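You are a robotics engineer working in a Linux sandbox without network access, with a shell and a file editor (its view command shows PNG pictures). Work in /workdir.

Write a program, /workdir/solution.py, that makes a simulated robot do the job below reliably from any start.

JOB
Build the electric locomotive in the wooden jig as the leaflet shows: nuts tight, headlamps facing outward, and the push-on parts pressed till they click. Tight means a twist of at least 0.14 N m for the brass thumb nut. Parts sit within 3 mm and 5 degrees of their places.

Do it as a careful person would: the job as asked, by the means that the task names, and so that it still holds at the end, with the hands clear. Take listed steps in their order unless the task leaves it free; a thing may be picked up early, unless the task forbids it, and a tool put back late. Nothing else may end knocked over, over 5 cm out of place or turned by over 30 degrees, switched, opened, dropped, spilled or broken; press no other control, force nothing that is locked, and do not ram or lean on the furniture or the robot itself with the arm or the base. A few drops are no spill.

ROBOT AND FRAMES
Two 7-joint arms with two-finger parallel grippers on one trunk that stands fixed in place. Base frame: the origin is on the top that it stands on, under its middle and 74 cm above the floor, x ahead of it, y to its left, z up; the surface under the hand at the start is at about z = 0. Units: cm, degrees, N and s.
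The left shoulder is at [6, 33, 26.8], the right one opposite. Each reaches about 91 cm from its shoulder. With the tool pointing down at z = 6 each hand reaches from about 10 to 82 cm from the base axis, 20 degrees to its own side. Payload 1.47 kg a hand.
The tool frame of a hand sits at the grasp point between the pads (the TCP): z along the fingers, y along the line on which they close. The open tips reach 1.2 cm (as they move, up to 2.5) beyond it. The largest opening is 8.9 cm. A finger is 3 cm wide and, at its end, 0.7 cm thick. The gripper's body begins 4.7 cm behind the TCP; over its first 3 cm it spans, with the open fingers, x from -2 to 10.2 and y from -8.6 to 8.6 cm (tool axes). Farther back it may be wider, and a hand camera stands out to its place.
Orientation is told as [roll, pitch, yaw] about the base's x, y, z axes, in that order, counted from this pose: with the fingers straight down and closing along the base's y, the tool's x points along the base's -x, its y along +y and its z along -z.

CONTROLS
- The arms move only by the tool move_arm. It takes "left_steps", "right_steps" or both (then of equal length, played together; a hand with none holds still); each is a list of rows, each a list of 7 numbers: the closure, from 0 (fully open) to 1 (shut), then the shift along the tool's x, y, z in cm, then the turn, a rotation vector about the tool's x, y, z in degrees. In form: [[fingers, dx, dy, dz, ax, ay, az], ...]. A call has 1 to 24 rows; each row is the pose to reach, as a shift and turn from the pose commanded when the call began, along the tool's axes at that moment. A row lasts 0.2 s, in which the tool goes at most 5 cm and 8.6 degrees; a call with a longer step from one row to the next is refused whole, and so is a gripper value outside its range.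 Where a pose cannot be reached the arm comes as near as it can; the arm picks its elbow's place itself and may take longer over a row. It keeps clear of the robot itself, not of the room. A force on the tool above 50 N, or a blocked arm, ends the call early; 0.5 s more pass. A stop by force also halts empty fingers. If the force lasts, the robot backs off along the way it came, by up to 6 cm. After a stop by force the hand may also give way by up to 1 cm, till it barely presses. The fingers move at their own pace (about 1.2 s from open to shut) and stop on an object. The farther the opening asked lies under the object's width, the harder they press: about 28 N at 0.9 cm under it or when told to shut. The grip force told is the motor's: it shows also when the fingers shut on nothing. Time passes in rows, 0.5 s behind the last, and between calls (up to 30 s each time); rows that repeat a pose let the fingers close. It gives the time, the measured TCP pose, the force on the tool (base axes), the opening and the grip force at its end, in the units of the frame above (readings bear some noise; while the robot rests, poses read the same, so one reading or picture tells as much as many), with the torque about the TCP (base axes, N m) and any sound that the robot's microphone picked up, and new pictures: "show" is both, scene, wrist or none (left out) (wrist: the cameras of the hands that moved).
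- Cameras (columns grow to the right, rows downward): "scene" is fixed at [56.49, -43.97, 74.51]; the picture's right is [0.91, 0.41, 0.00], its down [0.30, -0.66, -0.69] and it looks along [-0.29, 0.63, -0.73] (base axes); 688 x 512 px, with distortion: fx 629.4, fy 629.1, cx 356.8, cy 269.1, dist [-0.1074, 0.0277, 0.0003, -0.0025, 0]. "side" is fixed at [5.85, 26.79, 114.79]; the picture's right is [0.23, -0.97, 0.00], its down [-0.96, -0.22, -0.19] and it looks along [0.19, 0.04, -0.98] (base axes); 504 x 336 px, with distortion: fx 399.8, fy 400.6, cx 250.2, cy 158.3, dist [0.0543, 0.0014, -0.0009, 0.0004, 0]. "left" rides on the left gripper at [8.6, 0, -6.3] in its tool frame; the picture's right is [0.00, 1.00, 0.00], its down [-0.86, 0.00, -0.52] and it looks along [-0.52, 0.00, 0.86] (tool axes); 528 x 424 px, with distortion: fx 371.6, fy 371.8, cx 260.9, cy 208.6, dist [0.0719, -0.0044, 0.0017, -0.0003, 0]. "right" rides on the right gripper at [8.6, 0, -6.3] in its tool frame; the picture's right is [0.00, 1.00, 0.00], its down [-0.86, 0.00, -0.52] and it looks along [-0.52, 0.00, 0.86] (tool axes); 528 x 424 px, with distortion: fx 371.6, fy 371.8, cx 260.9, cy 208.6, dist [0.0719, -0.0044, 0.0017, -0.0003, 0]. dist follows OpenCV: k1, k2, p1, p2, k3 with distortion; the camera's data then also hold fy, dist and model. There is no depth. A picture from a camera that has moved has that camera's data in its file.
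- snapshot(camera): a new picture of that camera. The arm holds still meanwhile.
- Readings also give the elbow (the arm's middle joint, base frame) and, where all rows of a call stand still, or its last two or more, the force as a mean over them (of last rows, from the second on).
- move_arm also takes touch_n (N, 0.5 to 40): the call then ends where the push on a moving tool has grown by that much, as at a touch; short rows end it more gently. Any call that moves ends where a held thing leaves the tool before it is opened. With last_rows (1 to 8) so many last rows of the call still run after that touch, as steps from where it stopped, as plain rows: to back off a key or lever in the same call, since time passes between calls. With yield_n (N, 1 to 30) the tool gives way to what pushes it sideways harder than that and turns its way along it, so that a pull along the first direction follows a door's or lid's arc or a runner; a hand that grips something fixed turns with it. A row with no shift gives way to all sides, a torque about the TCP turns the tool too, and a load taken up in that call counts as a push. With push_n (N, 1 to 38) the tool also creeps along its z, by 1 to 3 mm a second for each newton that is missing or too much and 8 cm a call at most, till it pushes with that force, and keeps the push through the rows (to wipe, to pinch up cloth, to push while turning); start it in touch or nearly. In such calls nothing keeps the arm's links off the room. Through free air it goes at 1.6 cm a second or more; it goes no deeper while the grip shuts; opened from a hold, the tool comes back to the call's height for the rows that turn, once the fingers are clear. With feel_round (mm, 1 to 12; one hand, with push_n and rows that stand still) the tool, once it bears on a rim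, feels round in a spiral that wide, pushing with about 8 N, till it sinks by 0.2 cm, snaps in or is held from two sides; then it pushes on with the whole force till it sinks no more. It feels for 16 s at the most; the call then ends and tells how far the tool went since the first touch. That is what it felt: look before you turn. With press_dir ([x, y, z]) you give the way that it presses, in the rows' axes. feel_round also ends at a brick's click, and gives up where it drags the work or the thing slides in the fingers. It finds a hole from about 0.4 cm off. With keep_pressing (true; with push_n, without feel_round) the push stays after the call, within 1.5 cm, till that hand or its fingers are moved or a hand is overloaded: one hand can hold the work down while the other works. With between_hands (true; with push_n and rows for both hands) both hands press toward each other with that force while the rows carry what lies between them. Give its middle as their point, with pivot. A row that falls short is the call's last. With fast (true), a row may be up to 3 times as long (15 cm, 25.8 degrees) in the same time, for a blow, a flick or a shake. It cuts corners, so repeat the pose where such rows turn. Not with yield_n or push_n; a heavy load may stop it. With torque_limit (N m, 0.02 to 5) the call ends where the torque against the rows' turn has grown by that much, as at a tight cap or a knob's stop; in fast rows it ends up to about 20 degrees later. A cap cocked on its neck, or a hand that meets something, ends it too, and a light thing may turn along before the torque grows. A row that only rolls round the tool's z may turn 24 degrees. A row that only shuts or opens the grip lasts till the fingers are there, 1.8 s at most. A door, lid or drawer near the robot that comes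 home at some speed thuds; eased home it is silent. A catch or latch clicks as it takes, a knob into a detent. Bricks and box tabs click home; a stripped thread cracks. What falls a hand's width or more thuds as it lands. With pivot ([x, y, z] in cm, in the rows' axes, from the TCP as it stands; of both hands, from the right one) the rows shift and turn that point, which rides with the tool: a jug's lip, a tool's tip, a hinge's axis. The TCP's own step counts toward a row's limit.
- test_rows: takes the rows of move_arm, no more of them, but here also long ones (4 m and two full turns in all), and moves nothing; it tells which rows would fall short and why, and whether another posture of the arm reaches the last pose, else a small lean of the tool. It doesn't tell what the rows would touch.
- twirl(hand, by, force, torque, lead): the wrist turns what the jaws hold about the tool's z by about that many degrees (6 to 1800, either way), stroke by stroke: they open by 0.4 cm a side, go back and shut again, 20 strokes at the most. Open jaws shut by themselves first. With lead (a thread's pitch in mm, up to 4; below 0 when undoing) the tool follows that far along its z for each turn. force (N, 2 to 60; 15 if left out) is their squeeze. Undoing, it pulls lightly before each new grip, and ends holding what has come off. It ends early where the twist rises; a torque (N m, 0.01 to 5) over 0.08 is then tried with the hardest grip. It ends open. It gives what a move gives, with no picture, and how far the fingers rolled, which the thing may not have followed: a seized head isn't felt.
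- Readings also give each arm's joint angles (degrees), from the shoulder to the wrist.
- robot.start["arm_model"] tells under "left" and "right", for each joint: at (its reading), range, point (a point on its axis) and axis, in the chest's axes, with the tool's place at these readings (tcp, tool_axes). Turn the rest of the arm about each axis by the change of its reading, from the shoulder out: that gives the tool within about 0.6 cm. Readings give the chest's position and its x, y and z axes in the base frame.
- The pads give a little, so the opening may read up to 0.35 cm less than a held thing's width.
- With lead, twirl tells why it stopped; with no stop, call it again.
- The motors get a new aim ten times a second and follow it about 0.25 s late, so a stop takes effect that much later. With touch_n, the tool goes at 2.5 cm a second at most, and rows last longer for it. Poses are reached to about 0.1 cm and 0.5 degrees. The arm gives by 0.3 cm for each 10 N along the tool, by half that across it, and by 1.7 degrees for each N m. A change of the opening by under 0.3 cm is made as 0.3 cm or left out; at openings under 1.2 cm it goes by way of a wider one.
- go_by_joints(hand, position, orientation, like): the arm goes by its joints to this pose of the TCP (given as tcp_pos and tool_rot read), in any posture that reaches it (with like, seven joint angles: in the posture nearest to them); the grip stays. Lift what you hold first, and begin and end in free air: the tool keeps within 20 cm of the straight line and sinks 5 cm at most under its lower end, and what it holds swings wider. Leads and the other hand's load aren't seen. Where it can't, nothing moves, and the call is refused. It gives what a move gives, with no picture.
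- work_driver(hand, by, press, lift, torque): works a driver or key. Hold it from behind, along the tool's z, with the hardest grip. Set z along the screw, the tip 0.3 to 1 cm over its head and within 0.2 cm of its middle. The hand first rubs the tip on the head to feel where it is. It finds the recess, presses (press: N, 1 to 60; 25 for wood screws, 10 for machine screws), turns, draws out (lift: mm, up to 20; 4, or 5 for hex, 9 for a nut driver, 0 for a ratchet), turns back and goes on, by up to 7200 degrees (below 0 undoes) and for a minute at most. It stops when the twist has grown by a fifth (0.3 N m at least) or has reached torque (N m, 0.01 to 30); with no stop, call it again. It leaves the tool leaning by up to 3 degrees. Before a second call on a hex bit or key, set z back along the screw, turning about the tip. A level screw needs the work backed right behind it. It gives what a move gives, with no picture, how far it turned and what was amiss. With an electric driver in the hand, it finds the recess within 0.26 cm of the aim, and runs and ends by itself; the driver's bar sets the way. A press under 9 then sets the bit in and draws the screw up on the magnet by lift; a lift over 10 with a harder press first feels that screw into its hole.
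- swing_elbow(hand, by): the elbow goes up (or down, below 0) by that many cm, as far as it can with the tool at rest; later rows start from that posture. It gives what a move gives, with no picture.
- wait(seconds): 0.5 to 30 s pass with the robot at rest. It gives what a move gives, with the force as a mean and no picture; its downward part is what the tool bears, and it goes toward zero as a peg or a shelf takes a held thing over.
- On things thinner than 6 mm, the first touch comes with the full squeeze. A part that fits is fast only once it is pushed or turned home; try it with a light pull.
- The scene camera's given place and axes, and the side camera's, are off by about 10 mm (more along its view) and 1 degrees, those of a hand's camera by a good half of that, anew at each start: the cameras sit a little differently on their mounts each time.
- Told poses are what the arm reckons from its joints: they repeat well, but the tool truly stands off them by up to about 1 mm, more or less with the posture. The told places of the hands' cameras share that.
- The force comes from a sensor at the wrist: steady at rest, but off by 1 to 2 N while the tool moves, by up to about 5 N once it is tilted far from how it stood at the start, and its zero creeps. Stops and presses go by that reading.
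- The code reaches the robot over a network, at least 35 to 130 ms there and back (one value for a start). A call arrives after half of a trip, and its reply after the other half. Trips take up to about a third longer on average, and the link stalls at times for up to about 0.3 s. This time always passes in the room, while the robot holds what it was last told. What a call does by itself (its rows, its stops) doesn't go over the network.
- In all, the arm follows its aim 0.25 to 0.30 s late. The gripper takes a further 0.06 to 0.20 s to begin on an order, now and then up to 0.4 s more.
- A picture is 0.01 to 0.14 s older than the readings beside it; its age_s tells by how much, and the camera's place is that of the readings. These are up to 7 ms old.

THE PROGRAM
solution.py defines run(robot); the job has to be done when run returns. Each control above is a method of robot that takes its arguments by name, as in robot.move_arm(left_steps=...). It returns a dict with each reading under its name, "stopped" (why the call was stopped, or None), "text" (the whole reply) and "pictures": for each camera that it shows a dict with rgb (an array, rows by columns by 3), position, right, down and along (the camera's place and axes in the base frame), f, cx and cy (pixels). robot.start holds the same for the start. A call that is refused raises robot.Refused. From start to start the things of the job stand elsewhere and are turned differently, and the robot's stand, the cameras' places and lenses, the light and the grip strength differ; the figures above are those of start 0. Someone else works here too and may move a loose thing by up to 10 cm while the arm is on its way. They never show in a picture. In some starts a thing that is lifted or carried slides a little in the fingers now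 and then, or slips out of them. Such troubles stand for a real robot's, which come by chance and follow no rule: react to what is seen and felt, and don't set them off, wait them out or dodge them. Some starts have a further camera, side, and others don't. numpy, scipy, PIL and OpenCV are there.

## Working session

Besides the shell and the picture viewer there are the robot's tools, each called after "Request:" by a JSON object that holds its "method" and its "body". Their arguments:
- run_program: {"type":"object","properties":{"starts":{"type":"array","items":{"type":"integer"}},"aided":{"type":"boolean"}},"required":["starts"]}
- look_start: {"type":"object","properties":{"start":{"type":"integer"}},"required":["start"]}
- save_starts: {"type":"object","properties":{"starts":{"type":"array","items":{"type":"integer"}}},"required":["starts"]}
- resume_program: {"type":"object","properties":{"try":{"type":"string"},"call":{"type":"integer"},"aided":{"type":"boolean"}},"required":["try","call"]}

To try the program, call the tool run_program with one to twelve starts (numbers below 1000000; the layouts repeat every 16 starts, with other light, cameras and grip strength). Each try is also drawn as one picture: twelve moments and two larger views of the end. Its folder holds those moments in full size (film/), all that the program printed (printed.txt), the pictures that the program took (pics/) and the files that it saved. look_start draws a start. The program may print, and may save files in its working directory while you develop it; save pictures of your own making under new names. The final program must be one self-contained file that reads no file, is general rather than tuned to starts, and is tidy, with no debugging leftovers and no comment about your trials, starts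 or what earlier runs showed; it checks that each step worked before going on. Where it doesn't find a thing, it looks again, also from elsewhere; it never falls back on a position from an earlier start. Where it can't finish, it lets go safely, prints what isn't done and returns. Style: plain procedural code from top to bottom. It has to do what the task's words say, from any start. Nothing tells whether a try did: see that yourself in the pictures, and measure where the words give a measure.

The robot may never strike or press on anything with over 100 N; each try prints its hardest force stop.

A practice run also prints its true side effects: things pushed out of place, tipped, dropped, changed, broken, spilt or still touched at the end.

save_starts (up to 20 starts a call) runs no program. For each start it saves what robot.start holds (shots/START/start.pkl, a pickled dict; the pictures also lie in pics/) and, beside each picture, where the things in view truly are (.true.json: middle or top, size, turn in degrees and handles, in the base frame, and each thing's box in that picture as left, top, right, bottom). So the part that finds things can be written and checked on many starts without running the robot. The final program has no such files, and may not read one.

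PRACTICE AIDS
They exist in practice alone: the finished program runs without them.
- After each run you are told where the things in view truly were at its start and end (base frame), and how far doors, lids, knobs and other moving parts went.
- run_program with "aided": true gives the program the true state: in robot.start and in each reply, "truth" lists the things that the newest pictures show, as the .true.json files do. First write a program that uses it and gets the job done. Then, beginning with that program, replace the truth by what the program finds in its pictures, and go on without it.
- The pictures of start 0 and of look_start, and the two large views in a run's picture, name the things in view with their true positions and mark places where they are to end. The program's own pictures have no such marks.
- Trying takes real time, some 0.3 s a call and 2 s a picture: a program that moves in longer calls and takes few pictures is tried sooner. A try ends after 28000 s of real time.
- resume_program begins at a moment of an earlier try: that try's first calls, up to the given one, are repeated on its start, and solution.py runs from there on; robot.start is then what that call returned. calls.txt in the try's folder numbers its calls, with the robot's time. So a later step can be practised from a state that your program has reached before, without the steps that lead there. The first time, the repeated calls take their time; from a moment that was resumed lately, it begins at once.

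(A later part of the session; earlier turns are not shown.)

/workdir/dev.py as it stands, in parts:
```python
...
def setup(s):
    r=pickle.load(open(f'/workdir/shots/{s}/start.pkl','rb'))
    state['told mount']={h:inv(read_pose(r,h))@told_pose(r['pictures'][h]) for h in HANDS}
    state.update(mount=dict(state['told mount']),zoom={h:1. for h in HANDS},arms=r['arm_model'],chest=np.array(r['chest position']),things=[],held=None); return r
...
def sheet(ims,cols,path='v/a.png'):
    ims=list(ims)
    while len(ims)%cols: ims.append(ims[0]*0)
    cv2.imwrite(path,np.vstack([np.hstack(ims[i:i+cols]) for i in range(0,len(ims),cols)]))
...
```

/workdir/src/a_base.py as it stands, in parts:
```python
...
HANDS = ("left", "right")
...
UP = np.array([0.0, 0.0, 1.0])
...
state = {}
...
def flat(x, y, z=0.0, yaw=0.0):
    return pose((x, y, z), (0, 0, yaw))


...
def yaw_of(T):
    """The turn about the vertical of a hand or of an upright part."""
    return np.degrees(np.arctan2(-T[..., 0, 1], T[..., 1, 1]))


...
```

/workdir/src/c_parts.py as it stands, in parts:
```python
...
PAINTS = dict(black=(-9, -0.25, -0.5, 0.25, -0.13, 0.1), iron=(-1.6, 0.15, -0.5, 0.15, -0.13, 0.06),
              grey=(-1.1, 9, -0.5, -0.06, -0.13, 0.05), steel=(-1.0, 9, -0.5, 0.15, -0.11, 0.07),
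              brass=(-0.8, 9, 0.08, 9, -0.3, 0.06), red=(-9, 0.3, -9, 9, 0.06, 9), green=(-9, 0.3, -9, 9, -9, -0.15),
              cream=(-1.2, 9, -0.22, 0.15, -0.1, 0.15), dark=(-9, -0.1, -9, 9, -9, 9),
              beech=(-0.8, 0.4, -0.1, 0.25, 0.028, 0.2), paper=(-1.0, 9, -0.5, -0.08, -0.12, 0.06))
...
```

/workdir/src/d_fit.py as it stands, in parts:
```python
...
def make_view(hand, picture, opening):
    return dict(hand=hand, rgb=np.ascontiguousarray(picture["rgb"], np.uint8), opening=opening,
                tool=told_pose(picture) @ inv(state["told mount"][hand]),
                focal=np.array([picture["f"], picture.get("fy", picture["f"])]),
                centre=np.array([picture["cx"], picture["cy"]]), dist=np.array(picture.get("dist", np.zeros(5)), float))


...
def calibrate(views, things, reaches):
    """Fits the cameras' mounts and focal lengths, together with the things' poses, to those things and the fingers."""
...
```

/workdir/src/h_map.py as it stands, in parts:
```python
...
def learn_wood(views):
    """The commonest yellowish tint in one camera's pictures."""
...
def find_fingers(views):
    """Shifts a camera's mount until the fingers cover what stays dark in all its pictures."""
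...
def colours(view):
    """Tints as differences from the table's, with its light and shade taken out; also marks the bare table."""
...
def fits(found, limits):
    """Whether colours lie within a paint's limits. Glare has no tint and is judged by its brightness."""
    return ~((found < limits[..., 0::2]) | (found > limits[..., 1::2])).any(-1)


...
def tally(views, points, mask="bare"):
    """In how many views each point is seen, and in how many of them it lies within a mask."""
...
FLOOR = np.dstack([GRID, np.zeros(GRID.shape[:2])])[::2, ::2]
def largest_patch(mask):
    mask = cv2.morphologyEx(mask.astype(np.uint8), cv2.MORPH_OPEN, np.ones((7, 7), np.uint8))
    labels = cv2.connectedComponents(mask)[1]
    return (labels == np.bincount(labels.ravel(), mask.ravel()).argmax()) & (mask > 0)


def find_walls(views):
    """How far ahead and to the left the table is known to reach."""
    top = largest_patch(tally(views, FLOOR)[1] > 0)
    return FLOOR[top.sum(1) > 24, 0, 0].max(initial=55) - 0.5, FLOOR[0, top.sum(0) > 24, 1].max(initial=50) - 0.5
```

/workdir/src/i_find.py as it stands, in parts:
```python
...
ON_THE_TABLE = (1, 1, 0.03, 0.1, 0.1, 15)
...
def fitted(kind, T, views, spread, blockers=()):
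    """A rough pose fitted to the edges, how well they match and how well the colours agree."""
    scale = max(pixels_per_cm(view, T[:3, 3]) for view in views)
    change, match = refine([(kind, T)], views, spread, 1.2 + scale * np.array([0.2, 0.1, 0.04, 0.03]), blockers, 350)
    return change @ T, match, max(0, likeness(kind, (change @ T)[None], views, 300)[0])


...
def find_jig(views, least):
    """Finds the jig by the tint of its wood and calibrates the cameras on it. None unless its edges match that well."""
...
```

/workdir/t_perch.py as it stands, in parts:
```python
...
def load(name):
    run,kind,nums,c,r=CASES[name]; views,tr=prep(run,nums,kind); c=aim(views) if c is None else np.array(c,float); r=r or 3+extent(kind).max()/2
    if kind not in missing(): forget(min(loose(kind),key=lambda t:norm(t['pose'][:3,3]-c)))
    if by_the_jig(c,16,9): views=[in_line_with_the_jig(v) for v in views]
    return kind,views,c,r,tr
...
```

```bash
cd /workdir; ls runs/033_start60/pics | grep png | tr '\n' ' '; cat src/j_survey.py; cat t_jig.py
```

```text
000_left.png 000_right.png 000_scene.png 000_side.png 009_right.png 012_right.png 016_right.png 019_right.png 023_right.png 029_left.png 032_left.png 036_left.png 039_left.png 043_left.png 048_left.png 051_left.png 059_right.png 062_right.png 066_right.png 069_right.png 073_right.png 079_left.png 084_left.png 087_left.png 091_left.png 094_left.png 098_left.png 101_left.png 

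# ---------------------------------------------------------------- looking the table over

# Where the cameras go, 42 cm up: x, y, yaw and tilt. Those of the second round need to know where the walls are.
LOOKOUTS = dict(left=[(33, 33, 180, 5), (34, 4, 140, 8), (50, 4, 150, 30), (52, 34, 180, 30), (33, 36, 70, 10)],
                right=[(33, -33, 180, 5), (30, -8, 210, 8), (50, -4, 210, 30), (52, -34, 180, 30), (42, -54, 150, 22)])
FAR_LOOKOUTS = [(46, 56, 215, 25), (22, 66, 245, 15), (50, 76, 225, 30), (20, 86, 255, 28)]


def tour(hand, lookouts, shift):
    """Pictures from those of the lookouts, moved by a shift, that the arm can get to."""
    park(other(hand))
    set_fingers(hand, WIDEST)
    views = []
    for x, y, yaw, tilt in lookouts:
        goal = camera_at(hand, (x - shift, y + shift, 42), yaw + 3 * shift, tilt)
        if find_way(hand, goal, obstacles()):
            travel(hand, goal)
            views.append(look(hand))
    return views


def whole_tour(shift):
    return tour("right", LOOKOUTS["right"], shift) + tour("left", LOOKOUTS["left"] + FAR_LOOKOUTS, shift)


def from_the_shoulders():
    return np.min([norm(GRID - shoulder(hand)[:2], axis=-1) for hand in HANDS], 0)


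def work_area():
    reach = from_the_shoulders()
    table = (GRID < state["walls"]).all(-1) & (GRID[..., 0] > -8)
    return table & (norm(GRID, axis=-1) > 5.5) & (reach > 7) & (reach < 84)


def map_clutter(views, where):
    """Enters the heights of whatever the views show there that is no known thing."""
    cover(views, surroundings())
    heights = np.zeros(where.shape, np.float32)
    for patch in patches(views, where & (fixed_room(np.insert(GRID, 2, 0.9, -1)) > 0)):
        if len(patch) * CELL ** 2 > 1.5:
            levels = np.arange(1.0, TALLEST_PART)
            solid = np.cumprod(tally(views, patch[:, None] * [1, 1, 0] + levels[:, None] * UP)[1] == 0, axis=1)
            heights[cells(patch)] = solid.sum(1) + 1
    seen = np.zeros(where.shape, bool)
    seen[where] = tally(views, np.insert(GRID[where], 2, 0, 1))[0] > 0
    state["clutter"] = np.where(seen, heights, state["clutter"])


def first_survey():
    """Finds the walls, the leaflet, the jig and the parts, and calibrates the cameras on them."""
    for hand in HANDS:
        T = around_shoulder(hand, 0, 33, 33)
        jump(hand, T, inverse(hand, T)[0][0])
    views = []
    for hand in HANDS[::-1]:
        own = tour(hand, LOOKOUTS[hand], 0)
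        find_fingers(own)
        state["wood"][hand] = learn_wood(own)
        views += own
    calibrate(views, [], (4, 3, 2, 1.5))
    state["walls"] = find_walls(views)
    views += tour("left", FAR_LOOKOUTS, 0)
    state["walls"] = find_walls(views)
    jig = find_jig(views, 0.5) or find_jig(views + whole_tour(6), 0.3)
    if not jig:
        raise Trouble("the jig is not in sight")
    state.update(things=[jig], leaflet=find_leaflet(views, *state["walls"]), clutter=np.float32(6) * work_area(),
                 foreign=np.interp(norm(GRID - jig["pose"][:2, 3], axis=-1), (45, 70), (0, 1)))
    recognise(views, work_area(), as_laid_out)
    calibrate(views, state["things"], (4, 3, 2, 1.5))
    map_clutter(views, work_area())
    for hand in HANDS:
        choose_parking(hand)


def loose(kind=None):
    return [thing for thing in on_the_table() if "seat" not in thing and kind in (None, thing["kind"])]


def forget(thing):
    state["things"] = [known for known in state["things"] if known is not thing]
exec(open('dev.py').read()); import gzip
TRUE={0:(32,32),1:(22,-3),2:(32,32),3:(32,-3),4:(32,-8),5:(27,7),6:(32,2),7:(32,-8),8:(32,2),9:(32,52),10:(27,17),11:(32,2),12:(32,12),13:(32,-3),14:(32,7),15:(32,-3)}
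def prepare(run):
    c=sorted(glob.glob(f'runs/{run}/ck_*'))[0]; st=pickle.load(gzip.open(c))
    n=int(re.search(r'\[(\d+) t.*SURVEY',open(f'runs/{run}/log.txt').read())[1]); V=[]
    with open(f'runs/{run}/views.pkl','rb') as f:
        while True:
            v=pickle.load(f)
            if v['call']>n: break
            v['rgb']=cv2.imdecode(v['rgb'],1); V.append(v)
    state.clear(); state.update(st); state.update(mount=dict(st['told mount']),zoom=dict.fromkeys(HANDS,1.),things=[],leaflet=flat(200,0),walls=(60,56))
    first=[v for v in V if v['number']<10]
    for h in HANDS: find_fingers([v for v in first if v['hand']==h][:5])
    calibrate(first,[],(4,3,2,1.5)); state['walls']=find_walls(V)
    return V,st
if __name__=='__main__':
    V,st=prepare(sys.argv[1]); jig=find_jig(V); print(jig['pose'][:3,3],yaw_of(jig['pose']))
    ims=[]
    for n in map(int,sys.argv[2:]):
        v=V[n]; im=v['rgb'][:,:,::-1].copy(); im[v['beech']]=(255,120,0); im[np.isnan(colours(v)[...,1])]=(0,0,255)
        ims.append(overlay(dict(v,rgb=im[:,:,::-1].copy()),[('jig',jig['pose'])],N=400,centre=(264,212),half=264,gamma=1))
    sheet(ims,4)
```

```bash
cd /workdir; cat src/h_map.py; sed -n 1,140p src/i_find.py
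```

```text
# ---------------------------------------------------------------- telling the table from what stands on it

def tints(view):
    """The picture as logarithms of brightness, yellowness and redness."""
    logs = np.log(cv2.GaussianBlur(view["rgb"].astype(np.float32), (0, 0), 0.7) + 4)
    return cv2.transform(logs, np.array([[0, 1, 0], [0, 1, -1], [1, -1.3, 0.3]], np.float32))


def learn_wood(views):
    """The commonest yellowish tint in one camera's pictures."""
    found = np.vstack([tints(view)[:280:4, ::4].reshape(-1, 3) for view in views])
    found = found[(found[:, 1] > 0.24) & (found[:, 0] > 4.0)]
    tint = np.median(found, 0)
    for width in (3, 2, 1, 1, 1):
        tint = np.median(found[(np.abs(found - tint) < np.array([0.5, 0.06, 0.02]) * width).all(1)], 0)
    return tint


def silhouette(view, solids):
    """Which pixels the given pairs of kind and pose cover."""
    mask = np.zeros(view["rgb"].shape[:2], np.uint8)
    for kind, T in solids:
        corners = MODELS[kind]["corners"]
        pixels = np.rint(8 * project(view, apply(T, np.vstack(corners)))).astype(np.int32)
        for solid in np.split(pixels, np.cumsum([len(c) for c in corners])[:-1]):
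            cv2.fillConvexPoly(mask, cv2.convexHull(solid), 1, shift=3)
    return mask


def finger_mask(view):
    return silhouette(view, [("finger", F) for F in finger_poses(view)])


def find_fingers(views):
    """Shifts a camera's mount until the fingers cover what stays dark in all its pictures."""
    hand = views[0]["hand"]
    brightest = np.max([view["rgb"][220:-10, :, 1] for view in views], 0)
    dark = cv2.threshold(brightest, 0, 1, cv2.THRESH_BINARY_INV + cv2.THRESH_OTSU)[1]

    def mismatch(shift):
        state["mount"][hand] = state["told mount"][hand] @ pose(shift)
        return np.count_nonzero(finger_mask(views[0])[220:-10] != dark)
    options = dict(initial_simplex=np.vstack([np.zeros(3), 0.5 * np.eye(3)]), xatol=0.02, fatol=20)
    mismatch(minimize(mismatch, np.zeros(3), method="Nelder-Mead", options=options).x)


def colours(view):
    """Tints as differences from the table's, with its light and shade taken out; also marks the bare table."""
    if "colours" not in view:
        found = tints(view) - state["wood"][view["hand"]].astype(np.float32)
        light, yellow, red = cv2.split(found)
        glare = np.clip(view["rgb"][..., 0] - np.float32(215), 0, None) / 40
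        alike = (yellow > -0.1 - 0.04 * glare) & (yellow < 0.17) & (red < 0.1) & (red > -0.045 - 0.06 * glare)
        alike &= cv2.morphologyEx(light, cv2.MORPH_GRADIENT, np.ones((5, 5), np.uint8)) < 0.3
        weight = (alike & (light > -0.9)).astype(np.float32)
        total, count = (cv2.GaussianBlur(cv2.resize(a, None, fx=0.25, fy=0.25, interpolation=cv2.INTER_AREA), (0, 0), 5)
                        for a in (weight * light, weight))
        found[..., 0] -= cv2.resize((total - 0.001) / (count + 0.01), light.shape[::-1])
        found[view["rgb"][..., 1] > 246, 1:] = np.nan
        view["fingers"] = view["covered"] = cv2.dilate(finger_mask(view), np.ones((7, 7), np.uint8)) > 0
        bare = alike & (found[..., 0] > -0.45) & (found[..., 0] < 0.25) & ~view["fingers"]
        view["bare"] = cv2.medianBlur(bare.astype(np.uint8), 3) > 0
        view["colours"] = found
    return view["colours"]


def fits(found, limits):
    """Whether colours lie within a paint's limits. Glare has no tint and is judged by its brightness."""
    return ~((found < limits[..., 0::2]) | (found > limits[..., 1::2])).any(-1)


def lookup(view, points):
    """Which points a view shows, and their rows and columns."""
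    pixels = project(view, points)
    column, row = (np.rint(pixels[..., k]).astype(np.int32).clip(0, view["rgb"].shape[1 - k] - 1) for k in (0, 1))
    shown = inside(view, pixels) & ~view["fingers"][row, column]
    if "depth" in view:
        shown &= norm(points - camera(view)[:3, 3], axis=-1) < view["depth"][row, column] + 0.1
    return shown, (row, column)


def tally(views, points, mask="bare"):
    """In how many views each point is seen, and in how many of them it lies within a mask."""
    seen, within = np.zeros((2,) + points.shape[:-1], np.uint8)
    for view in views:
        colours(view)
        shown, pixels = lookup(view, points)
        shown &= norm(points - camera(view)[:3, 3], axis=-1) < 85
        seen += shown
        within += shown & view[mask][pixels]
    return seen, within


FLOOR = np.dstack([GRID, np.zeros(GRID.shape[:2])])[::2, ::2]


def largest_patch(mask):
    mask = cv2.morphologyEx(mask.astype(np.uint8), cv2.MORPH_OPEN, np.ones((7, 7), np.uint8))
    labels = cv2.connectedComponents(mask)[1]
    return (labels == np.bincount(labels.ravel(), mask.ravel()).argmax()) & (mask > 0)


def find_walls(views):
    """How far ahead and to the left the table is known to reach."""
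    top = largest_patch(tally(views, FLOOR)[1] > 0)
    return FLOOR[top.sum(1) > 24, 0, 0].max(initial=55) - 0.5, FLOOR[0, top.sum(0) > 24, 1].max(initial=50) - 0.5


# ---------------------------------------------------------------- finding the parts

KIT = dict(chassis=1, wheelset=2, motor=1, footplate=1, disc=2, nut=2, board=1, speaker=1, cab=1, bonnet=2,
           coupling=2, roof=1, pantograph=1, lamp=2)
ROUND = ("disc", "nut", "speaker")
ONE_WAY = ("bonnet", "coupling", "lamp")
UPRIGHT, ON_A_SIDE, ON_AN_END = [(0, 0, 0)], [(90, 0, 0), (-90, 0, 0)], [(0, 90, 0), (0, -90, 0)]
ON_THE_TABLE = (1, 1, 0.03, 0.1, 0.1, 15)


def on_the_ground(kind, T):
    return raised(T, -apply(T, np.vstack(MODELS[kind]["corners"]))[:, 2].min())


def resting(kind, turn):
    """The pose of a part that is turned over and lies on the table with its middle at the origin."""
    T = pose(turn=turn)
    return on_the_ground(kind, flat(*-middle(kind, T)[:2]) @ T)


def as_laid_out(kind):
    return UPRIGHT + ON_A_SIDE * (kind == "lamp")


def attitude(kind, poses):
    """The way up in a part's own axes, folded as far as the part is symmetric."""
    x, y, z = np.moveaxis(poses[..., 2, :3], -1, 0)
    if kind == "wheelset":
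        return np.stack([0 * x, np.abs(y), np.hypot(x, z)], -1)
    if kind in ROUND:
        return np.stack([np.hypot(x, y), 0 * y, np.abs(z) if kind == "disc" else z], -1)
    return np.stack([x, y, z] if kind in ONE_WAY else [np.abs(x), np.abs(y), z], -1)


@cache
def any_way_up(kind):
    """The turns at which a part can come to rest after a fall, each with its middle as low as it gets."""
    corners, found = np.vstack(MODELS[kind]["corners"]) - MODELS[kind]["centre"], list(as_laid_out(kind))
    for turn in ON_AN_END + ON_A_SIDE + [(180, 0, 0)]:
        first = 3 if turn[0] < 180 else 14

        def tipped(lean):
            return Rotation.from_rotvec([*lean, 0], degrees=True) * Rotation.from_rotvec(turn, degrees=True)
        lean = minimize(lambda lean: -tipped(lean).apply(corners)[:, 2].min(), (0, 0), method="Nelder-Mead",
                        options=dict(initial_simplex=[(0, 0), (first, 0), (0, first)], xatol=0.1)).x
        rest = tuple(tipped(lean).as_rotvec(degrees=True))
        if all(norm(attitude(kind, pose(turn=rest)) - attitude(kind, pose(turn=known))) > 0.3 for known in found):
            found.append(rest)
    return found


def likenesses(kind, T):
    """All poses in which a part looks as it does in the given one."""
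    period = 15 if kind in ROUND else 360 if kind in ONE_WAY else 180
    return np.array([T @ flat(0, 0, 0, yaw) for yaw in range(0, 360, period)])


def placements(places, yaws, rest):
    poses = np.repeat([[flat(0, 0, 0, yaw) @ rest for yaw in yaws]], len(places), 0)
    poses[:, :, :2, 3] += np.array(places)[:, None, :2]
    return poses.reshape(-1, 4, 4)


def likeness(kind, poses, views, most):
    """For each pose: the share of a part's surface that shows its paint, less the share that shows the bare table."""
    model = MODELS[kind]
    area = np.cumsum(model["area"] * (model["facing"] @ poses[:20, 2, :3].T > -0.5).any(1))
    i = np.searchsorted(area, (np.arange(most) + 0.5) / most * area[-1])
    points = carried(poses, model["skin"][i])
    total, weight, possible = 0, 1e-9, 0
    for view in views:
        found = colours(view)
        rays = unit(np.einsum("na,nab->nb", camera(view)[:3, 3] - points.mean(1), poses[:, :3, :3]))
        facing = np.clip(rays @ model["facing"][i].T, 0, None)
        shown, pixels = lookup(view, points)
        shown &= ~view["covered"][pixels]
        total += (facing * shown * (fits(found[pixels], model["limits"][i]) * 1.0 - view["bare"][pixels])).sum(1)
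        weight += (facing * shown).sum(1)
        possible += facing.sum(1)
    return total / (0.75 * weight + 0.25 * possible)


def climb(kind, T, views, steps, most):
    """Shifts and turns a part on the table, in ever smaller steps, to where the colours agree best."""
    for step in steps:
        turn = np.degrees(2 * step / extent(kind).max())
        for _ in range(5):
            here = middle(kind, T) * [1, 1, 0]
            places = here + apply(flat(0, 0, 0, yaw_of(T)), lattice([0, -step, step], [0, -step, step], [0]))
            poses = placements(places, [0] if kind in ROUND and T[2, 2] > 0.9 else [0, -turn, turn], pose(-here) @ T)
            merits = likeness(kind, poses, views, most)
            T = poses[merits.argmax()]
            if merits.argmax() == 0:
                break
    return T, merits.max()


def pixels_per_cm(view, point):
    return focal(view)[0] / norm(point - camera(view)[:3, 3])


def standing_free(kind, T, views):
    """The share of a band round a part's outline that shows the table or other known things."""
    free = []
    for view in views:
        scale = pixels_per_cm(view, T[:3, 3])
        distance = cv2.distanceTransform(1 - silhouette(view, [(kind, T)]), cv2.DIST_L2, 3)
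        free += [(view["bare"] | view["covered"])[(distance > 3.5 + 0.1 * scale) & (distance < 4.5 + 0.5 * scale)]]
    return np.concatenate(free + [[0]]).mean()


def fitted(kind, T, views, spread, blockers=()):
    """A rough pose fitted to the edges, how well they match and how well the colours agree."""
    scale = max(pixels_per_cm(view, T[:3, 3]) for view in views)
    change, match = refine([(kind, T)], views, spread, 1.2 + scale * np.array([0.2, 0.1, 0.04, 0.03]), blockers, 350)
    return change @ T, match, max(0, likeness(kind, (change @ T)[None], views, 300)[0])


def judged(kind, T, views):
    """A guess at a part on the table, fitted and given a merit."""
    T, match, colour = fitted(kind, T, views, ON_THE_TABLE)
    return dict(kind=kind, pose=T, merit=match * colour * (0.3 + 0.7 * standing_free(kind, T, views)))


def credit(kind, T):
    """What is left of a guess's merit at a place where something may stand that is not of this kit."""
    return 1 - 0.6 * state["foreign"][cells(apply(T, thinned(MODELS[kind]["skin"], 60)))].mean()


def best_views(views, points):
    """The three views that show most of some points, from near and from above."""
    merits = []
    for view in views:
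        colours(view)
        shown, pixels = lookup(view, points)
        ray = camera(view)[:3, 3] - points.mean(0)
        merits.append(np.mean(shown & ~view["covered"][pixels]) ** 2 * ray[2] / norm(ray) ** 2)
    return [views[k] for k in np.argsort(merits)[:-4:-1] if merits[k] > 0.45 * max(merits)]
```

View /workdir/runs/033_start60/film.png

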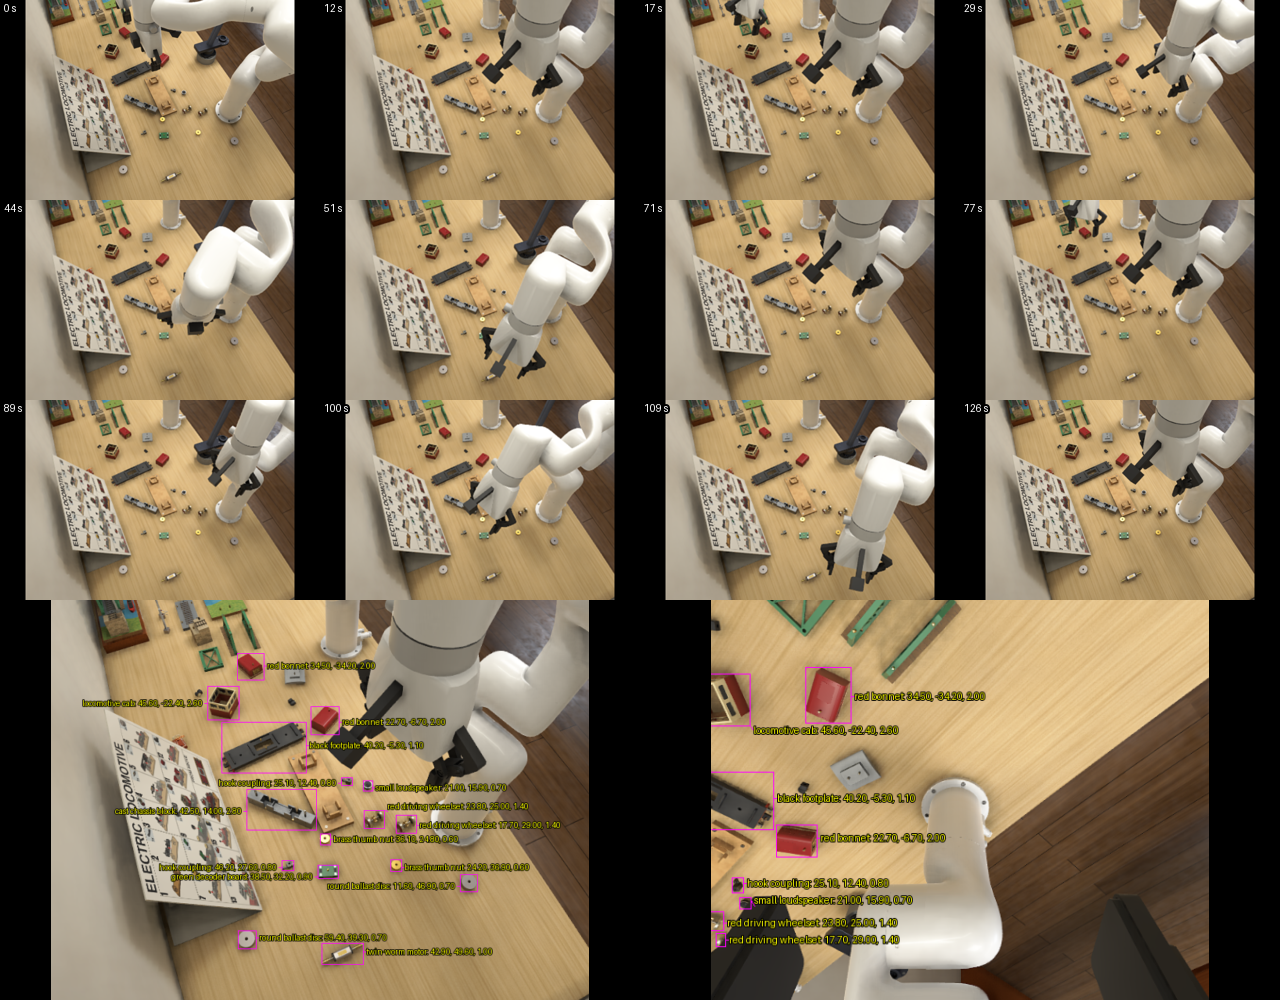

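```bash
cd /workdir; sed -n 140,264p src/i_find.py; grep -n "def look" -A28 src/*.py | grep -v z_log | head -70; cat runs/033_start60/pics/016_right.json; head -30 runs/033_start60/calls.txt | cut -c1-220; cat dev.py | head -60
```

```text
    return [views[k] for k in np.argsort(merits)[:-4:-1] if merits[k] > 0.45 * max(merits)]


def cover(views, solids):
    """Marks the pixels that known things account for."""
    for view in views:
        colours(view)
        shown = [(kind, T) for kind, T in solids if inside(view, project(view, apply(T, MODELS[kind]["edge"]))).any()]
        view["covered"] = view["fingers"] | (cv2.dilate(silhouette(view, shown), np.ones((7, 7), np.uint8)) > 0)


def patches(views, where):
    """Groups of cells at which something stands that no known thing accounts for."""
    points = np.c_[GRID[where], np.full(where.sum(), 0.9)]
    seen, bare = tally(views, points)
    solid = np.zeros(where.shape, np.uint8)
    solid[where] = (bare == 0) & (seen > tally(views, points, "covered")[1])
    solid = cv2.morphologyEx(solid, cv2.MORPH_OPEN, np.ones((2, 2), np.uint8), anchor=(0, 0))
    count, labels = cv2.connectedComponents(cv2.dilate(solid, np.ones((3, 3), np.uint8)))
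    spots, labels = GRID[solid > 0], labels[solid > 0]
    return [np.insert(spots[labels == k], 2, 0.9, 1) for k in range(1, count) if (labels == k).sum() * CELL ** 2 > 0.6]


def likely_poses(kind, rest, places, views):
    """The few ways in which a part at rest near some places would agree best with the colours there."""
    upright, length = rest[2, 2] > 0.9, extent(kind).max()
    period = 360 if kind in ONE_WAY or not upright else 1 if kind in ROUND else 180
    yaws = np.arange(0, period, 7.5 if length > 8 else 15)
    poses = placements(places, yaws, rest)
    merits = likeness(kind, poses, views, 50).reshape(len(places), -1)
    best = merits.max(0)
    peaks = (best >= np.roll(best, 1)) & (best >= np.roll(best, -1)) & (best > max(0.2, best.max() - 0.25))
    chosen = []
    for k in np.argsort(-best):
        if peaks[k] and all(abs(wrap(yaws[k] - yaws[j], period)) > 35 for j in chosen):
            chosen.append(k)
    steps = np.array([2, 1, 0.5]) * (0.12 + 0.02 * length)
    return [climb(kind, poses[merits[:, k].argmax() * len(yaws) + k], views, steps, int(80 + 16 * length))
            for k in chosen[:4]]


def guesses(patch, views, kinds, turns):
    """What a patch could be: each kind of part that suits its size and colours, in its likeliest poses."""
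    views, found = best_views(views, patch), []
    centre, sides, _ = cv2.minAreaRect(np.float32(patch[:, :2]))
    places = np.vstack([centre, thinned(patch[:, :2], 10), (thinned(patch[:, :2], 9) + centre) / 2])
    for kind in kinds if views else []:
        for turn in turns(kind):
            rest = resting(kind, turn)
            size = np.abs(rest[:3, :3]) @ extent(kind)
            room_for_it = 2.2 * np.prod(size[:2] + 0.5 * size[2] + 1)
            if max(sides) + CELL > 0.55 * size[:2].max() and len(patch) * CELL ** 2 < room_for_it:
                found += [(kind, T, colour * (0.3 + 0.7 * standing_free(kind, T, views)))
                          for T, colour in likely_poses(kind, rest, places, views) if colour > 0.35]
    found = [judged(kind, T, views) for kind, T, merit in found if merit > max(0.3, 0.7 * max(f[2] for f in found))]
    for guess in found:
        kind, T = guess["kind"], guess["pose"]
        guess["merit"] *= credit(kind, T) * (1 if T[2, 2] > 0.9 or kind == "lamp" else 0.85)
    return found


def overlap(a, b):
    """Whether two things would take up the same room."""
    def enters(p, q):
        points = apply(inv(p["pose"]) @ q["pose"], thinned(MODELS[q["kind"]]["skin"], 200))
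        return depths(MODELS[p["kind"]], points).min() < -0.2
    apart = norm(middle(a["kind"], a["pose"]) - middle(b["kind"], b["pose"]))
    return apart < min(extent(a["kind"]).min(), extent(b["kind"]).min()) or enters(a, b) or enters(b, a)


def missing():
    return [kind for kind, count in KIT.items() if sum(thing["kind"] == kind for thing in state["things"]) < count]


def surroundings(*but):
    return solids_of(on_the_table(*but)) + [("leaflet", state["leaflet"])]


def recognise(views, where, turns):
    """Adds the missing parts that the views show to the known things, the plainest first."""
    tried = {}
    for floor in (0.3, 0.2, 0.12):
        cover(views, surroundings())
        found = []
        for patch in patches(views, where) if missing() else []:
            key = (len(patch), *patch.mean(0).round(1))
            if key not in tried:
                tried[key] = guesses(patch, views, missing(), turns)
            found += tried[key]
        for guess in sorted(found, key=lambda guess: -guess["merit"]):
            wanted = guess["merit"] > floor and guess["kind"] in missing()
            if wanted and not any(overlap(guess, known) for known in state["things"]):
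                state["things"].append(guess)


def find_jig(views, least):
    """Finds the jig by the tint of its wood and calibrates the cameras on it. None unless its edges match that well."""
    for view in views:
        view["beech"] = fits(colours(view), np.array(PAINTS["beech"]))
    seen, beech = tally(views, FLOOR + 1.2 * UP, "beech")
    share = cv2.blur(np.float32(beech / np.maximum(seen, 1)), (5, 5))
    patch = FLOOR[largest_patch((share > 0.5) & (FLOOR[..., 0] > 8))]
    if len(patch) < 100:
        return None
    tinted = [dict(view, bare=~view["beech"]) for view in best_views(views, patch)]
    poses = placements(np.vstack([patch.mean(0), thinned(patch, 60)]), range(0, 180, 6), np.eye(4))
    T = climb("jig", poses[likeness("jig", poses, tinted, 100).argmax()], tinted, (1, 0.5, 0.25), 400)[0]
    starts = [T @ flat(x, y) for x, y, _ in lattice(np.arange(-3, 3.1, 0.5), (-0.6, 0, 0.6), [0])]
    T = max((fitted("jig", start, tinted, ON_THE_TABLE) for start in starts), key=lambda fit: fit[1] * fit[2])[0]
    jig = dict(kind="jig", pose=T, seat=np.eye(4))
    calibrate(views, [jig], (5, 3, 2))
    return jig if fitted("jig", jig["pose"], views, ON_THE_TABLE)[1] > least else None


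def find_leaflet(views, far, left):
    """Finds the stand by its paper, then fits its foot to where the bare table ends."""
    poses = placements(lattice(far - np.array([19, 21, 23]), np.arange(-60, left - 19, 2.0), [0]), [0], np.eye(4))
    T = poses[likeness("leaflet", poses, views, 200).argmax()]
    bare = tally(views, FLOOR)[1] > 0
    band = lattice(np.arange(-3.25, 12, 0.5), np.arange(-24.25, 24.5, 0.5), [0])
    outside = np.where((band[:, 0] < -0.3) | (np.abs(band[:, 1]) > 21.3), 1, -1)
    for step in (2, 1, 1, 0.5, 0.5, 0.25):
        poses = np.array([T @ flat(x, y, 0, 2 * turn) for x, y, turn in lattice(*[(0, -step, step)] * 3)])
        T = poses[((bare[cells(carried(poses, band), 2 * CELL)] - 0.5) @ outside).argmax()]
    return T
src/e_arm.py:129:def look(hand):
src/e_arm.py-130-    command("wait", seconds=0.5)
src/e_arm.py-131-    return make_view(hand, command("snapshot", camera=hand)["pictures"][hand], opening_of(hand))
--
src/g_move.py:174:def looking_at(hand, point, distance, yaw, tilt):
src/g_move.py-175-    along = (tool((0, 0, 0), yaw, tilt) @ state["mount"][hand])[:3, 2]
src/g_move.py-176-    return camera_at(hand, point - distance * along, yaw, tilt)
--
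src/h_map.py:74:def lookup(view, points):
src/h_map.py-75-    """Which points a view shows, and their rows and columns."""
src/h_map.py-76-    pixels = project(view, points)
src/h_map.py-77-    column, row = (np.rint(pixels[..., k]).astype(np.int32).clip(0, view["rgb"].shape[1 - k] - 1) for k in (0, 1))
src/h_map.py-78-    shown = inside(view, pixels) & ~view["fingers"][row, column]
src/h_map.py-79-    if "depth" in view:
src/h_map.py-80-        shown &= norm(points - camera(view)[:3, 3], axis=-1) < view["depth"][row, column] + 0.1
src/h_map.py-81-    return shown, (row, column)
src/h_map.py-82-
src/h_map.py-83-
src/h_map.py-84-def tally(views, points, mask="bare"):
src/h_map.py-85-    """In how many views each point is seen, and in how many of them it lies within a mask."""
src/h_map.py-86-    seen, within = np.zeros((2,) + points.shape[:-1], np.uint8)
src/h_map.py-87-    for view in views:
src/h_map.py-88-        colours(view)
src/h_map.py-89-        shown, pixels = lookup(view, points)
src/h_map.py-90-        shown &= norm(points - camera(view)[:3, 3], axis=-1) < 85
src/h_map.py-91-        seen += shown
src/h_map.py-92-        within += shown & view[mask][pixels]
src/h_map.py-93-    return seen, within
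src/h_map.py-94-
src/h_map.py-95-
src/h_map.py-96-FLOOR = np.dstack([GRID, np.zeros(GRID.shape[:2])])[::2, ::2]
src/h_map.py-97-
src/h_map.py-98-
src/h_map.py-99-def largest_patch(mask):
src/h_map.py-100-    mask = cv2.morphologyEx(mask.astype(np.uint8), cv2.MORPH_OPEN, np.ones((7, 7), np.uint8))
src/h_map.py-101-    labels = cv2.connectedComponents(mask)[1]
src/h_map.py-102-    return (labels == np.bincount(labels.ravel(), mask.ravel()).argmax()) & (mask > 0)
--
src/j_t_lost.py:217:def look_closely(thing, least=DOUBTFUL):
src/j_t_lost.py-218-    """Makes sure of a part that may have come to lie in any way, or forgets it. Returns whether it is there."""
src/j_t_lost.py-219-    kind, place = thing["kind"], middle(thing["kind"], thing["pose"])
src/j_t_lost.py-220-    views = views_round(place, np.array([21, 26, 32]) + extent(kind).max() / 2, (0, 15, -15, 30))
src/j_t_lost.py-221-    if len(views) < 2:
src/j_t_lost.py-222-        return True
src/j_t_lost.py-223-    thing.update(on_a_seat(kind, views, thing["pose"][:3, 3], 3) or make_out(thing, views), roomy=False)
src/j_t_lost.py-224-    thing["astray"] = thing["perched"] or thing["pose"][2, 2] < 0.9
src/j_t_lost.py-225-    if thing["merit"] < least:
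src/j_t_lost.py-226-        forget(thing)
src/j_t_lost.py-227-    map_clutter(views, work_area() & (norm(GRID - place[:2], axis=-1) < 6 + extent(kind).max() / 2))
src/j_t_lost.py-228-    return thing["merit"] >= least
src/j_t_lost.py-229-
src/j_t_lost.py-230-
src/j_t_lost.py-231-def update_map(views, where, least=SURE):
src/j_t_lost.py-232-    """Forgets the parts that have left their places, finds the missing ones and enters the rest as clutter."""
src/j_t_lost.py-233-    for thing in loose():
src/j_t_lost.py-234-        if where[cells(thing["pose"][:3, 3])]:
src/j_t_lost.py-235-            cover(views, surroundings(thing))
src/j_t_lost.py-236-            shown = best_views(views, apply(thing["pose"], thinned(MODELS[thing["kind"]]["skin"], 60)))
src/j_t_lost.py-237-            if shown and likeness(thing["kind"], thing["pose"][None], shown, 200)[0] < -0.1:
src/j_t_lost.py-238-                forget(thing)
src/j_t_lost.py-239-    count = len(state["things"])
src/j_t_lost.py-240-    recognise(views, where, any_way_up)
src/j_t_lost.py-241-    map_clutter(views, where)
src/j_t_lost.py-242-    for thing in state["things"][count:]:
src/j_t_lost.py-243-        look_closely(thing, least)
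src/j_t_lost.py-244-
src/j_t_lost.py-245-
--
--
{"position": [49.8, -3.87, 41.94], "right": [0.5036, -0.8639, 0.0013], "down": [-0.8637, -0.5034, 0.0252], "along": [-0.0212, -0.0137, -0.9997], "f": 371.6, "cx": 260.9, "cy": 208.6, "fy": 371.8, "dist": [0.0719, -0.0044, 0.0017, -0.0003, 0], "model": "radial", "age_s": 0.025}1 3.5 s go_by_joints
2 7.0 s go_by_joints
3 8.6 s go_by_joints
4 9.6 s move_arm
5 11.2 s go_by_joints
6 12.3 s wait
7 12.3 s snapshot
8 14.3 s go_by_joints
9 15.4 s wait
10 15.5 s snapshot
11 17.4 s go_by_joints
12 18.5 s wait
13 18.5 s snapshot
14 20.4 s go_by_joints
15 21.5 s wait
16 21.6 s snapshot
17 23.1 s go_by_joints
18 24.2 s wait
19 24.2 s snapshot
20 26.3 s go_by_joints
21 27.3 s move_arm
22 29.1 s go_by_joints
23 30.2 s wait
24 30.3 s snapshot
25 32.4 s go_by_joints
26 33.5 s wait
27 33.5 s snapshot
28 35.3 s go_by_joints
29 36.4 s wait
30 36.4 s snapshot
import pickle, ast, re, time, sys, glob, json, os
os.system("rm -f /workdir/v/a.png")
for f in sorted(glob.glob('/workdir/src/[a-y]_*.py')): exec(compile(open(f).read(),f,'exec'))
np.set_printoptions(suppress=True,linewidth=200,precision=2)
def read_pose(r,h):
    state['reading']=r; return hand_pose(h)
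def setup(s):
    r=pickle.load(open(f'/workdir/shots/{s}/start.pkl','rb'))
    state['told mount']={h:inv(read_pose(r,h))@told_pose(r['pictures'][h]) for h in HANDS}
    state.update(mount=dict(state['told mount']),zoom={h:1. for h in HANDS},arms=r['arm_model'],chest=np.array(r['chest position']),things=[],held=None); return r
def load_log(p):
    return [dict(make_view(h,r['pictures'][h],r[h+'_opening']),name=n) for h,n,r in pickle.load(open(p,'rb'))]
def overlay(view,items,N=480,pad=1.15,blockers=(),centre=None,half=None,gamma=.7,raw=False):
    pts=np.vstack([project(view,apply(T,np.vstack(MODELS[k]['corners']))) for k,T in items]) if centre is None else None
    c=(pts.min(0)+pts.max(0))/2 if centre is None else np.array(centre); w=(pts.max(0)-pts.min(0)).max()/2*pad+3 if half is None else half
    k=N/2/w; M=np.array([[k,0,N/2-k*c[0]],[0,k,N/2-k*c[1]]])
    im=cv2.warpAffine(view['rgb'][:,:,::-1],M,(N,N),flags=cv2.INTER_CUBIC); im=(255*(im/255.)**gamma).astype(np.uint8)
    if raw: return im
    for kind,T in items:
        m=MODELS[kind]; i=visible_edges(view,m,T,[b for b in list(items)+list(blockers) if b[1] is not T],5000)
        if len(i)==0: continue
        P=apply(T,m['edge'][i]); A=m['along'][i]@T[:3,:3].T
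        o,s,_=edge_offsets(view,P,A,1.5); g=trust(s)*np.exp(-(o/.9)**2)
        for p,q in zip(project(view,P)@M[:,:2].T+M[:,2],g):
            cv2.circle(im,(int(p[0]*8),int(p[1]*8)),8,(0,255,0) if q>.4 else (255,0,255),-1,cv2.LINE_AA,3)
    return im
def sheet(ims,cols,path='v/a.png'):
    ims=list(ims)
    while len(ims)%cols: ims.append(ims[0]*0)
    cv2.imwrite(path,np.vstack([np.hstack(ims[i:i+cols]) for i in range(0,len(ims),cols)]))
def load_views(d):
    out=[]
    with open(f'/workdir/runs/{d}/views.pkl','rb') as f:
        while True:
            try: v=pickle.load(f)
            except EOFError: return out
            v['rgb']=cv2.imdecode(v['rgb'],1); out.append(v)
            if 'told' in v: v['tool']=v['told']@inv(state['told mount'][v['hand']])
NAMES={'chassis':'chassis','wheelset':'wheelset','motor':'motor','footplate':'footplate','disc':'disc','roof':'roof','cab':'cab','bonnet':'bonnet','coupling':'coupling','nut':'nut','board':'board','speaker':'speaker','pantograph':'pantograph','lamp':'lamp','jig':'jig'}
def truth_things(s):
    out={}
    for f in glob.glob(f'/workdir/shots/{s}/pics/*.true.json'):
        for t in json.load(open(f))['things']:
            k=[k for k in NAMES if k in t['name']]
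            if not k: continue
            k='pantograph' if 'pantograph' in k else k[0]
            T=flat(*t['centre'][:2],0,t['yaw'])
            if k=='coupling': T=T@flat(-.6,0)
            out[k,round(t['centre'][0]),round(t['centre'][1])]=dict(kind=k,pose=T)
    return list(out.values())
def survey(s):
    setup(s); V=load_views(f'010_start{s}') if s<8 else load_views(f'011_start{s}')[:-5]
    state['wood']={h:learn_wood([v for v in V if v['hand']==h]) for h in HANDS}
    return V
def calibrated(s):
    V=survey(s); D=pickle.load(open('/workdir/db.pkl','rb'))[s]; state.update(mount=D['mount'],zoom=D['zoom'])
    for v,T in zip(V,D['tools']): v['tool']=T
    return V,D['things']
```

```bash
cd /workdir; sed -n 100,131p src/e_arm.py; grep -n "def make_view" -A14 src/d_fit.py; grep -n "def calibrate" -A62 src/d_fit.py; grep -n "def run" -A45 src/n_job.py
```

```text
    usual = (np.abs(q[:, 2]) < 50) | (near is not None)
    return q, np.where((norm(error, axis=1) < 0.1) & (spare.min(1) > margin) & usual, strain, np.inf)


def glide(hand, goal, step=4.5, hold=0, **options):
    """Moves the tool in a straight line; options go to move_arm."""
    way = gap(hand_pose(hand), goal)
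    way[3:] *= norm(way[3:]) > 0.45
    count = int(max(1, np.ceil(norm(way[:3]) / step), np.ceil(norm(way[3:]) / 8)))
    if count + hold > 24:
        reply = glide(hand, hand_pose(hand) @ pose(way[:3] / 2, way[3:] / 2), step, **options)
        return reply if reply["stopped"] else glide(hand, goal, step, hold, **options)
    rows = [[state["closure"][hand], *(way * min(k / count, 1)).tolist()] for k in range(1, count + hold + 1)]
    return command("move_arm", **{hand + "_steps": rows}, **options)


def stand_still(hand, rows, **options):
    return command("move_arm", **{hand + "_steps": [[state["closure"][hand], 0, 0, 0, 0, 0, 0]] * rows}, **options)


def set_fingers(hand, opening):
    state["closure"][hand] = float(np.clip(1 - opening / WIDEST, 0, 1))
    stand_still(hand, 2)


def opening_of(hand):
    return float(reading(hand, "opening"))


def look(hand):
    command("wait", seconds=0.5)
    return make_view(hand, command("snapshot", camera=hand)["pictures"][hand], opening_of(hand))
10:def make_view(hand, picture, opening):
11-    return dict(hand=hand, rgb=np.ascontiguousarray(picture["rgb"], np.uint8), opening=opening,
12-                tool=told_pose(picture) @ inv(state["told mount"][hand]),
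13-                focal=np.array([picture["f"], picture.get("fy", picture["f"])]),
14-                centre=np.array([picture["cx"], picture["cy"]]), dist=np.array(picture.get("dist", np.zeros(5)), float))
15-
16-
17-def focal(view):
18-    return view["focal"] * state["zoom"][view["hand"]]
19-
20-
21-def camera(view):
22-    return view["tool"] @ state["mount"][view["hand"]]
23-
24-
177:def calibrate(views, things, reaches):
178-    """Fits the cameras' mounts and focal lengths, together with the things' poses, to those things and the fingers."""
179-    count = 14 + 6 * (len(things) + len(views))
180-    spread = np.r_[np.tile([0.6, 0.6, 1.2, 0.6, 0.6, 0.6, 0.006], 2),
181-                   np.tile([2, 2, 0.03, 0.05, 0.05, 10], len(things)),
182-                   np.tile([0.04, 0.04, 0.04, 0.06, 0.06, 0.06], len(views))]
183-    away = np.zeros(count)
184-    away[:14] = np.ravel([np.r_[gap(state["told mount"][h], state["mount"][h]), state["zoom"][h] - 1] for h in HANDS])
185-    for reach in reaches:
186-        rates, facts = [], []
187-        for v, view in enumerate(views, len(things)):
188-            seen = [(t, thing["kind"], thing["pose"]) for t, thing in enumerate(things)]
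189-            for t, kind, T in seen + [(None, "finger", F) for F in finger_poses(view)]:
190-                model = MODELS[kind]
191-                i = visible_edges(view, model, T, most=1500 if kind == "jig" else 400)
192-                if len(i) < 10:
193-                    continue
194-                points = apply(T, model["edge"][i])
195-                offsets, strength, across = edge_offsets(view, points, model["along"][i] @ T[:3, :3].T, reach)
196-                block, first = np.zeros((len(i), count), np.float32), 7 * HANDS.index(view["hand"])
197-                block[:, first:first + 6] = -pixel_rates(view, points, across, camera(view))
198-                block[:, first + 6] = ((project(view, points) - view["centre"]) * across).sum(1)
199-                if t is not None:
200-                    block[:, 14 + 6 * t:20 + 6 * t] = pixel_rates(view, points, across, pose(T[:3, 3]))
201-                    block[:, 14 + 6 * v:20 + 6 * v] = -pixel_rates(view, points, across, view["tool"])
202-                rates.append(block)
203-                facts.append(np.c_[offsets, trust(strength) * (0.1 if t is None else 1)])
204-        step = solve_robustly(np.vstack(rates), *np.vstack(facts).T, reach, np.diag(spread ** -2), away)
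205-        away += step
206-        for hand, change in zip(HANDS, step[:14].reshape(2, 7)):
207-            state["mount"][hand] = state["mount"][hand] @ pose(change[:3], change[3:6])
208-            state["zoom"][hand] += change[6]
209-        changes = [pose(change[:3], change[3:]) for change in step[14:].reshape(-1, 6)]
210-        for thing, change in zip(things, changes):
211-            here = pose(thing["pose"][:3, 3])
212-            thing["pose"] = here @ change @ inv(here) @ thing["pose"]
213-        for view, change in zip(views, changes[len(things):]):
214-            view["tool"] = view["tool"] @ change
146:def run(robot):
147-    begin(robot)
148-    try:
149-        first_survey()
150-        if missing():
151-            update_map(whole_tour(6), work_area())
152-        state["foreign"] *= obstacles()[0][..., 0] > 0
153-        for kind in STEPS:
154-            do_step(kind)
155-    except Trouble as trouble:
156-        print(f"Giving up, as {trouble}.")
157-    try:
158-        stand_down()
159-    except Trouble as trouble:
160-        state["faults"].append(f"the arms are not parked, as {trouble}")
161-    faults = [f"a {kind} is not fitted" for kind in STEPS if open_seats(kind)] + state["faults"]
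162-    print("Not done: " + "; ".join(faults) + "." if faults else "The locomotive is built.")
```

Request:
{"method": "save_starts", "body": {"starts": [60]}}

```text
shots/60: start.pkl, pics/000_scene.true.json, pics/000_right.true.json, pics/000_left.true.json, pics/000_side.true.json
```

```bash
cd /workdir; cat > t_j2.py <<'E'
exec(open('dev.py').read())
def from_pics(run,s,count=12):
    setup(s); V=[]
    for f in sorted(glob.glob(f'runs/{run}/pics/*.json'),key=lambda f:int(f.split('/')[-1].split('_')[0]))[:count+4]:
        n,h=f.split('/')[-1][:-5].split('_')
        if int(n)==0: continue
        p=json.load(open(f)); p['rgb']=cv2.imread(f[:-4]+'png')[:,:,::-1]
        V.append(make_view(h,p,8.88))
    V=V[:count]
    state.update(wood={},leaflet=flat(200,0),walls=(60,56))
    for h in HANDS[::-1]:
        own=[v for v in V[:10] if v['hand']==h]
        find_fingers(own); state['wood'][h]=learn_wood(own)
    calibrate(V[:10],[],(4,3,2,1.5)); state['walls']=find_walls(V)
    return V
if __name__=='__main__':
    V=from_pics('033_start60',60); print(state['walls'],state['wood'])
    for view in V: view["beech"] = fits(colours(view), np.array(PAINTS["beech"]))
    seen, beech = tally(V, FLOOR + 1.2 * UP, "beech")
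    share = cv2.blur(np.float32(beech / np.maximum(seen, 1)), (5, 5))
    patch = FLOOR[largest_patch((share > 0.5) & (FLOOR[..., 0] > 8))]
    print(len(patch),patch.mean(0) if len(patch) else None,PAINTS['beech'])
    jig=find_jig(V,0); print(jig and (jig['pose'][:3,3],yaw_of(jig['pose']),fitted("jig", jig["pose"], V, ON_THE_TABLE)[1:]))
    ims=[]
    for n in (0,1,2,5,6,7):
        v=V[n]; im=v['rgb'][:,:,::-1].copy(); raw=im.copy(); im[v['beech']]=(255,120,0); im[np.isnan(colours(v)[...,1])]=(0,0,255)
        ims+=[cv2.resize(raw,(400,321)),cv2.resize(im,(400,321))]
    sheet(ims,4)
E
time python t_j2.py
```

```text
(np.float64(73.625), np.float64(77.125)) {'right': array([5.35, 0.37, 0.05], dtype=float32), 'left': array([5.02, 0.39, 0.08], dtype=float32)}
2337 [ 17.52 -57.07   0.  ] (-0.8, 0.4, -0.1, 0.25, 0.028, 0.2)
(array([ 13.73, -52.92,   0.  ]), np.float64(120.19051594836021), (np.float64(0.01856179011194412), np.float64(0.4745177475357097)))
real	0m4.110s
user	0m5.429s
sys	0m0.271s
```

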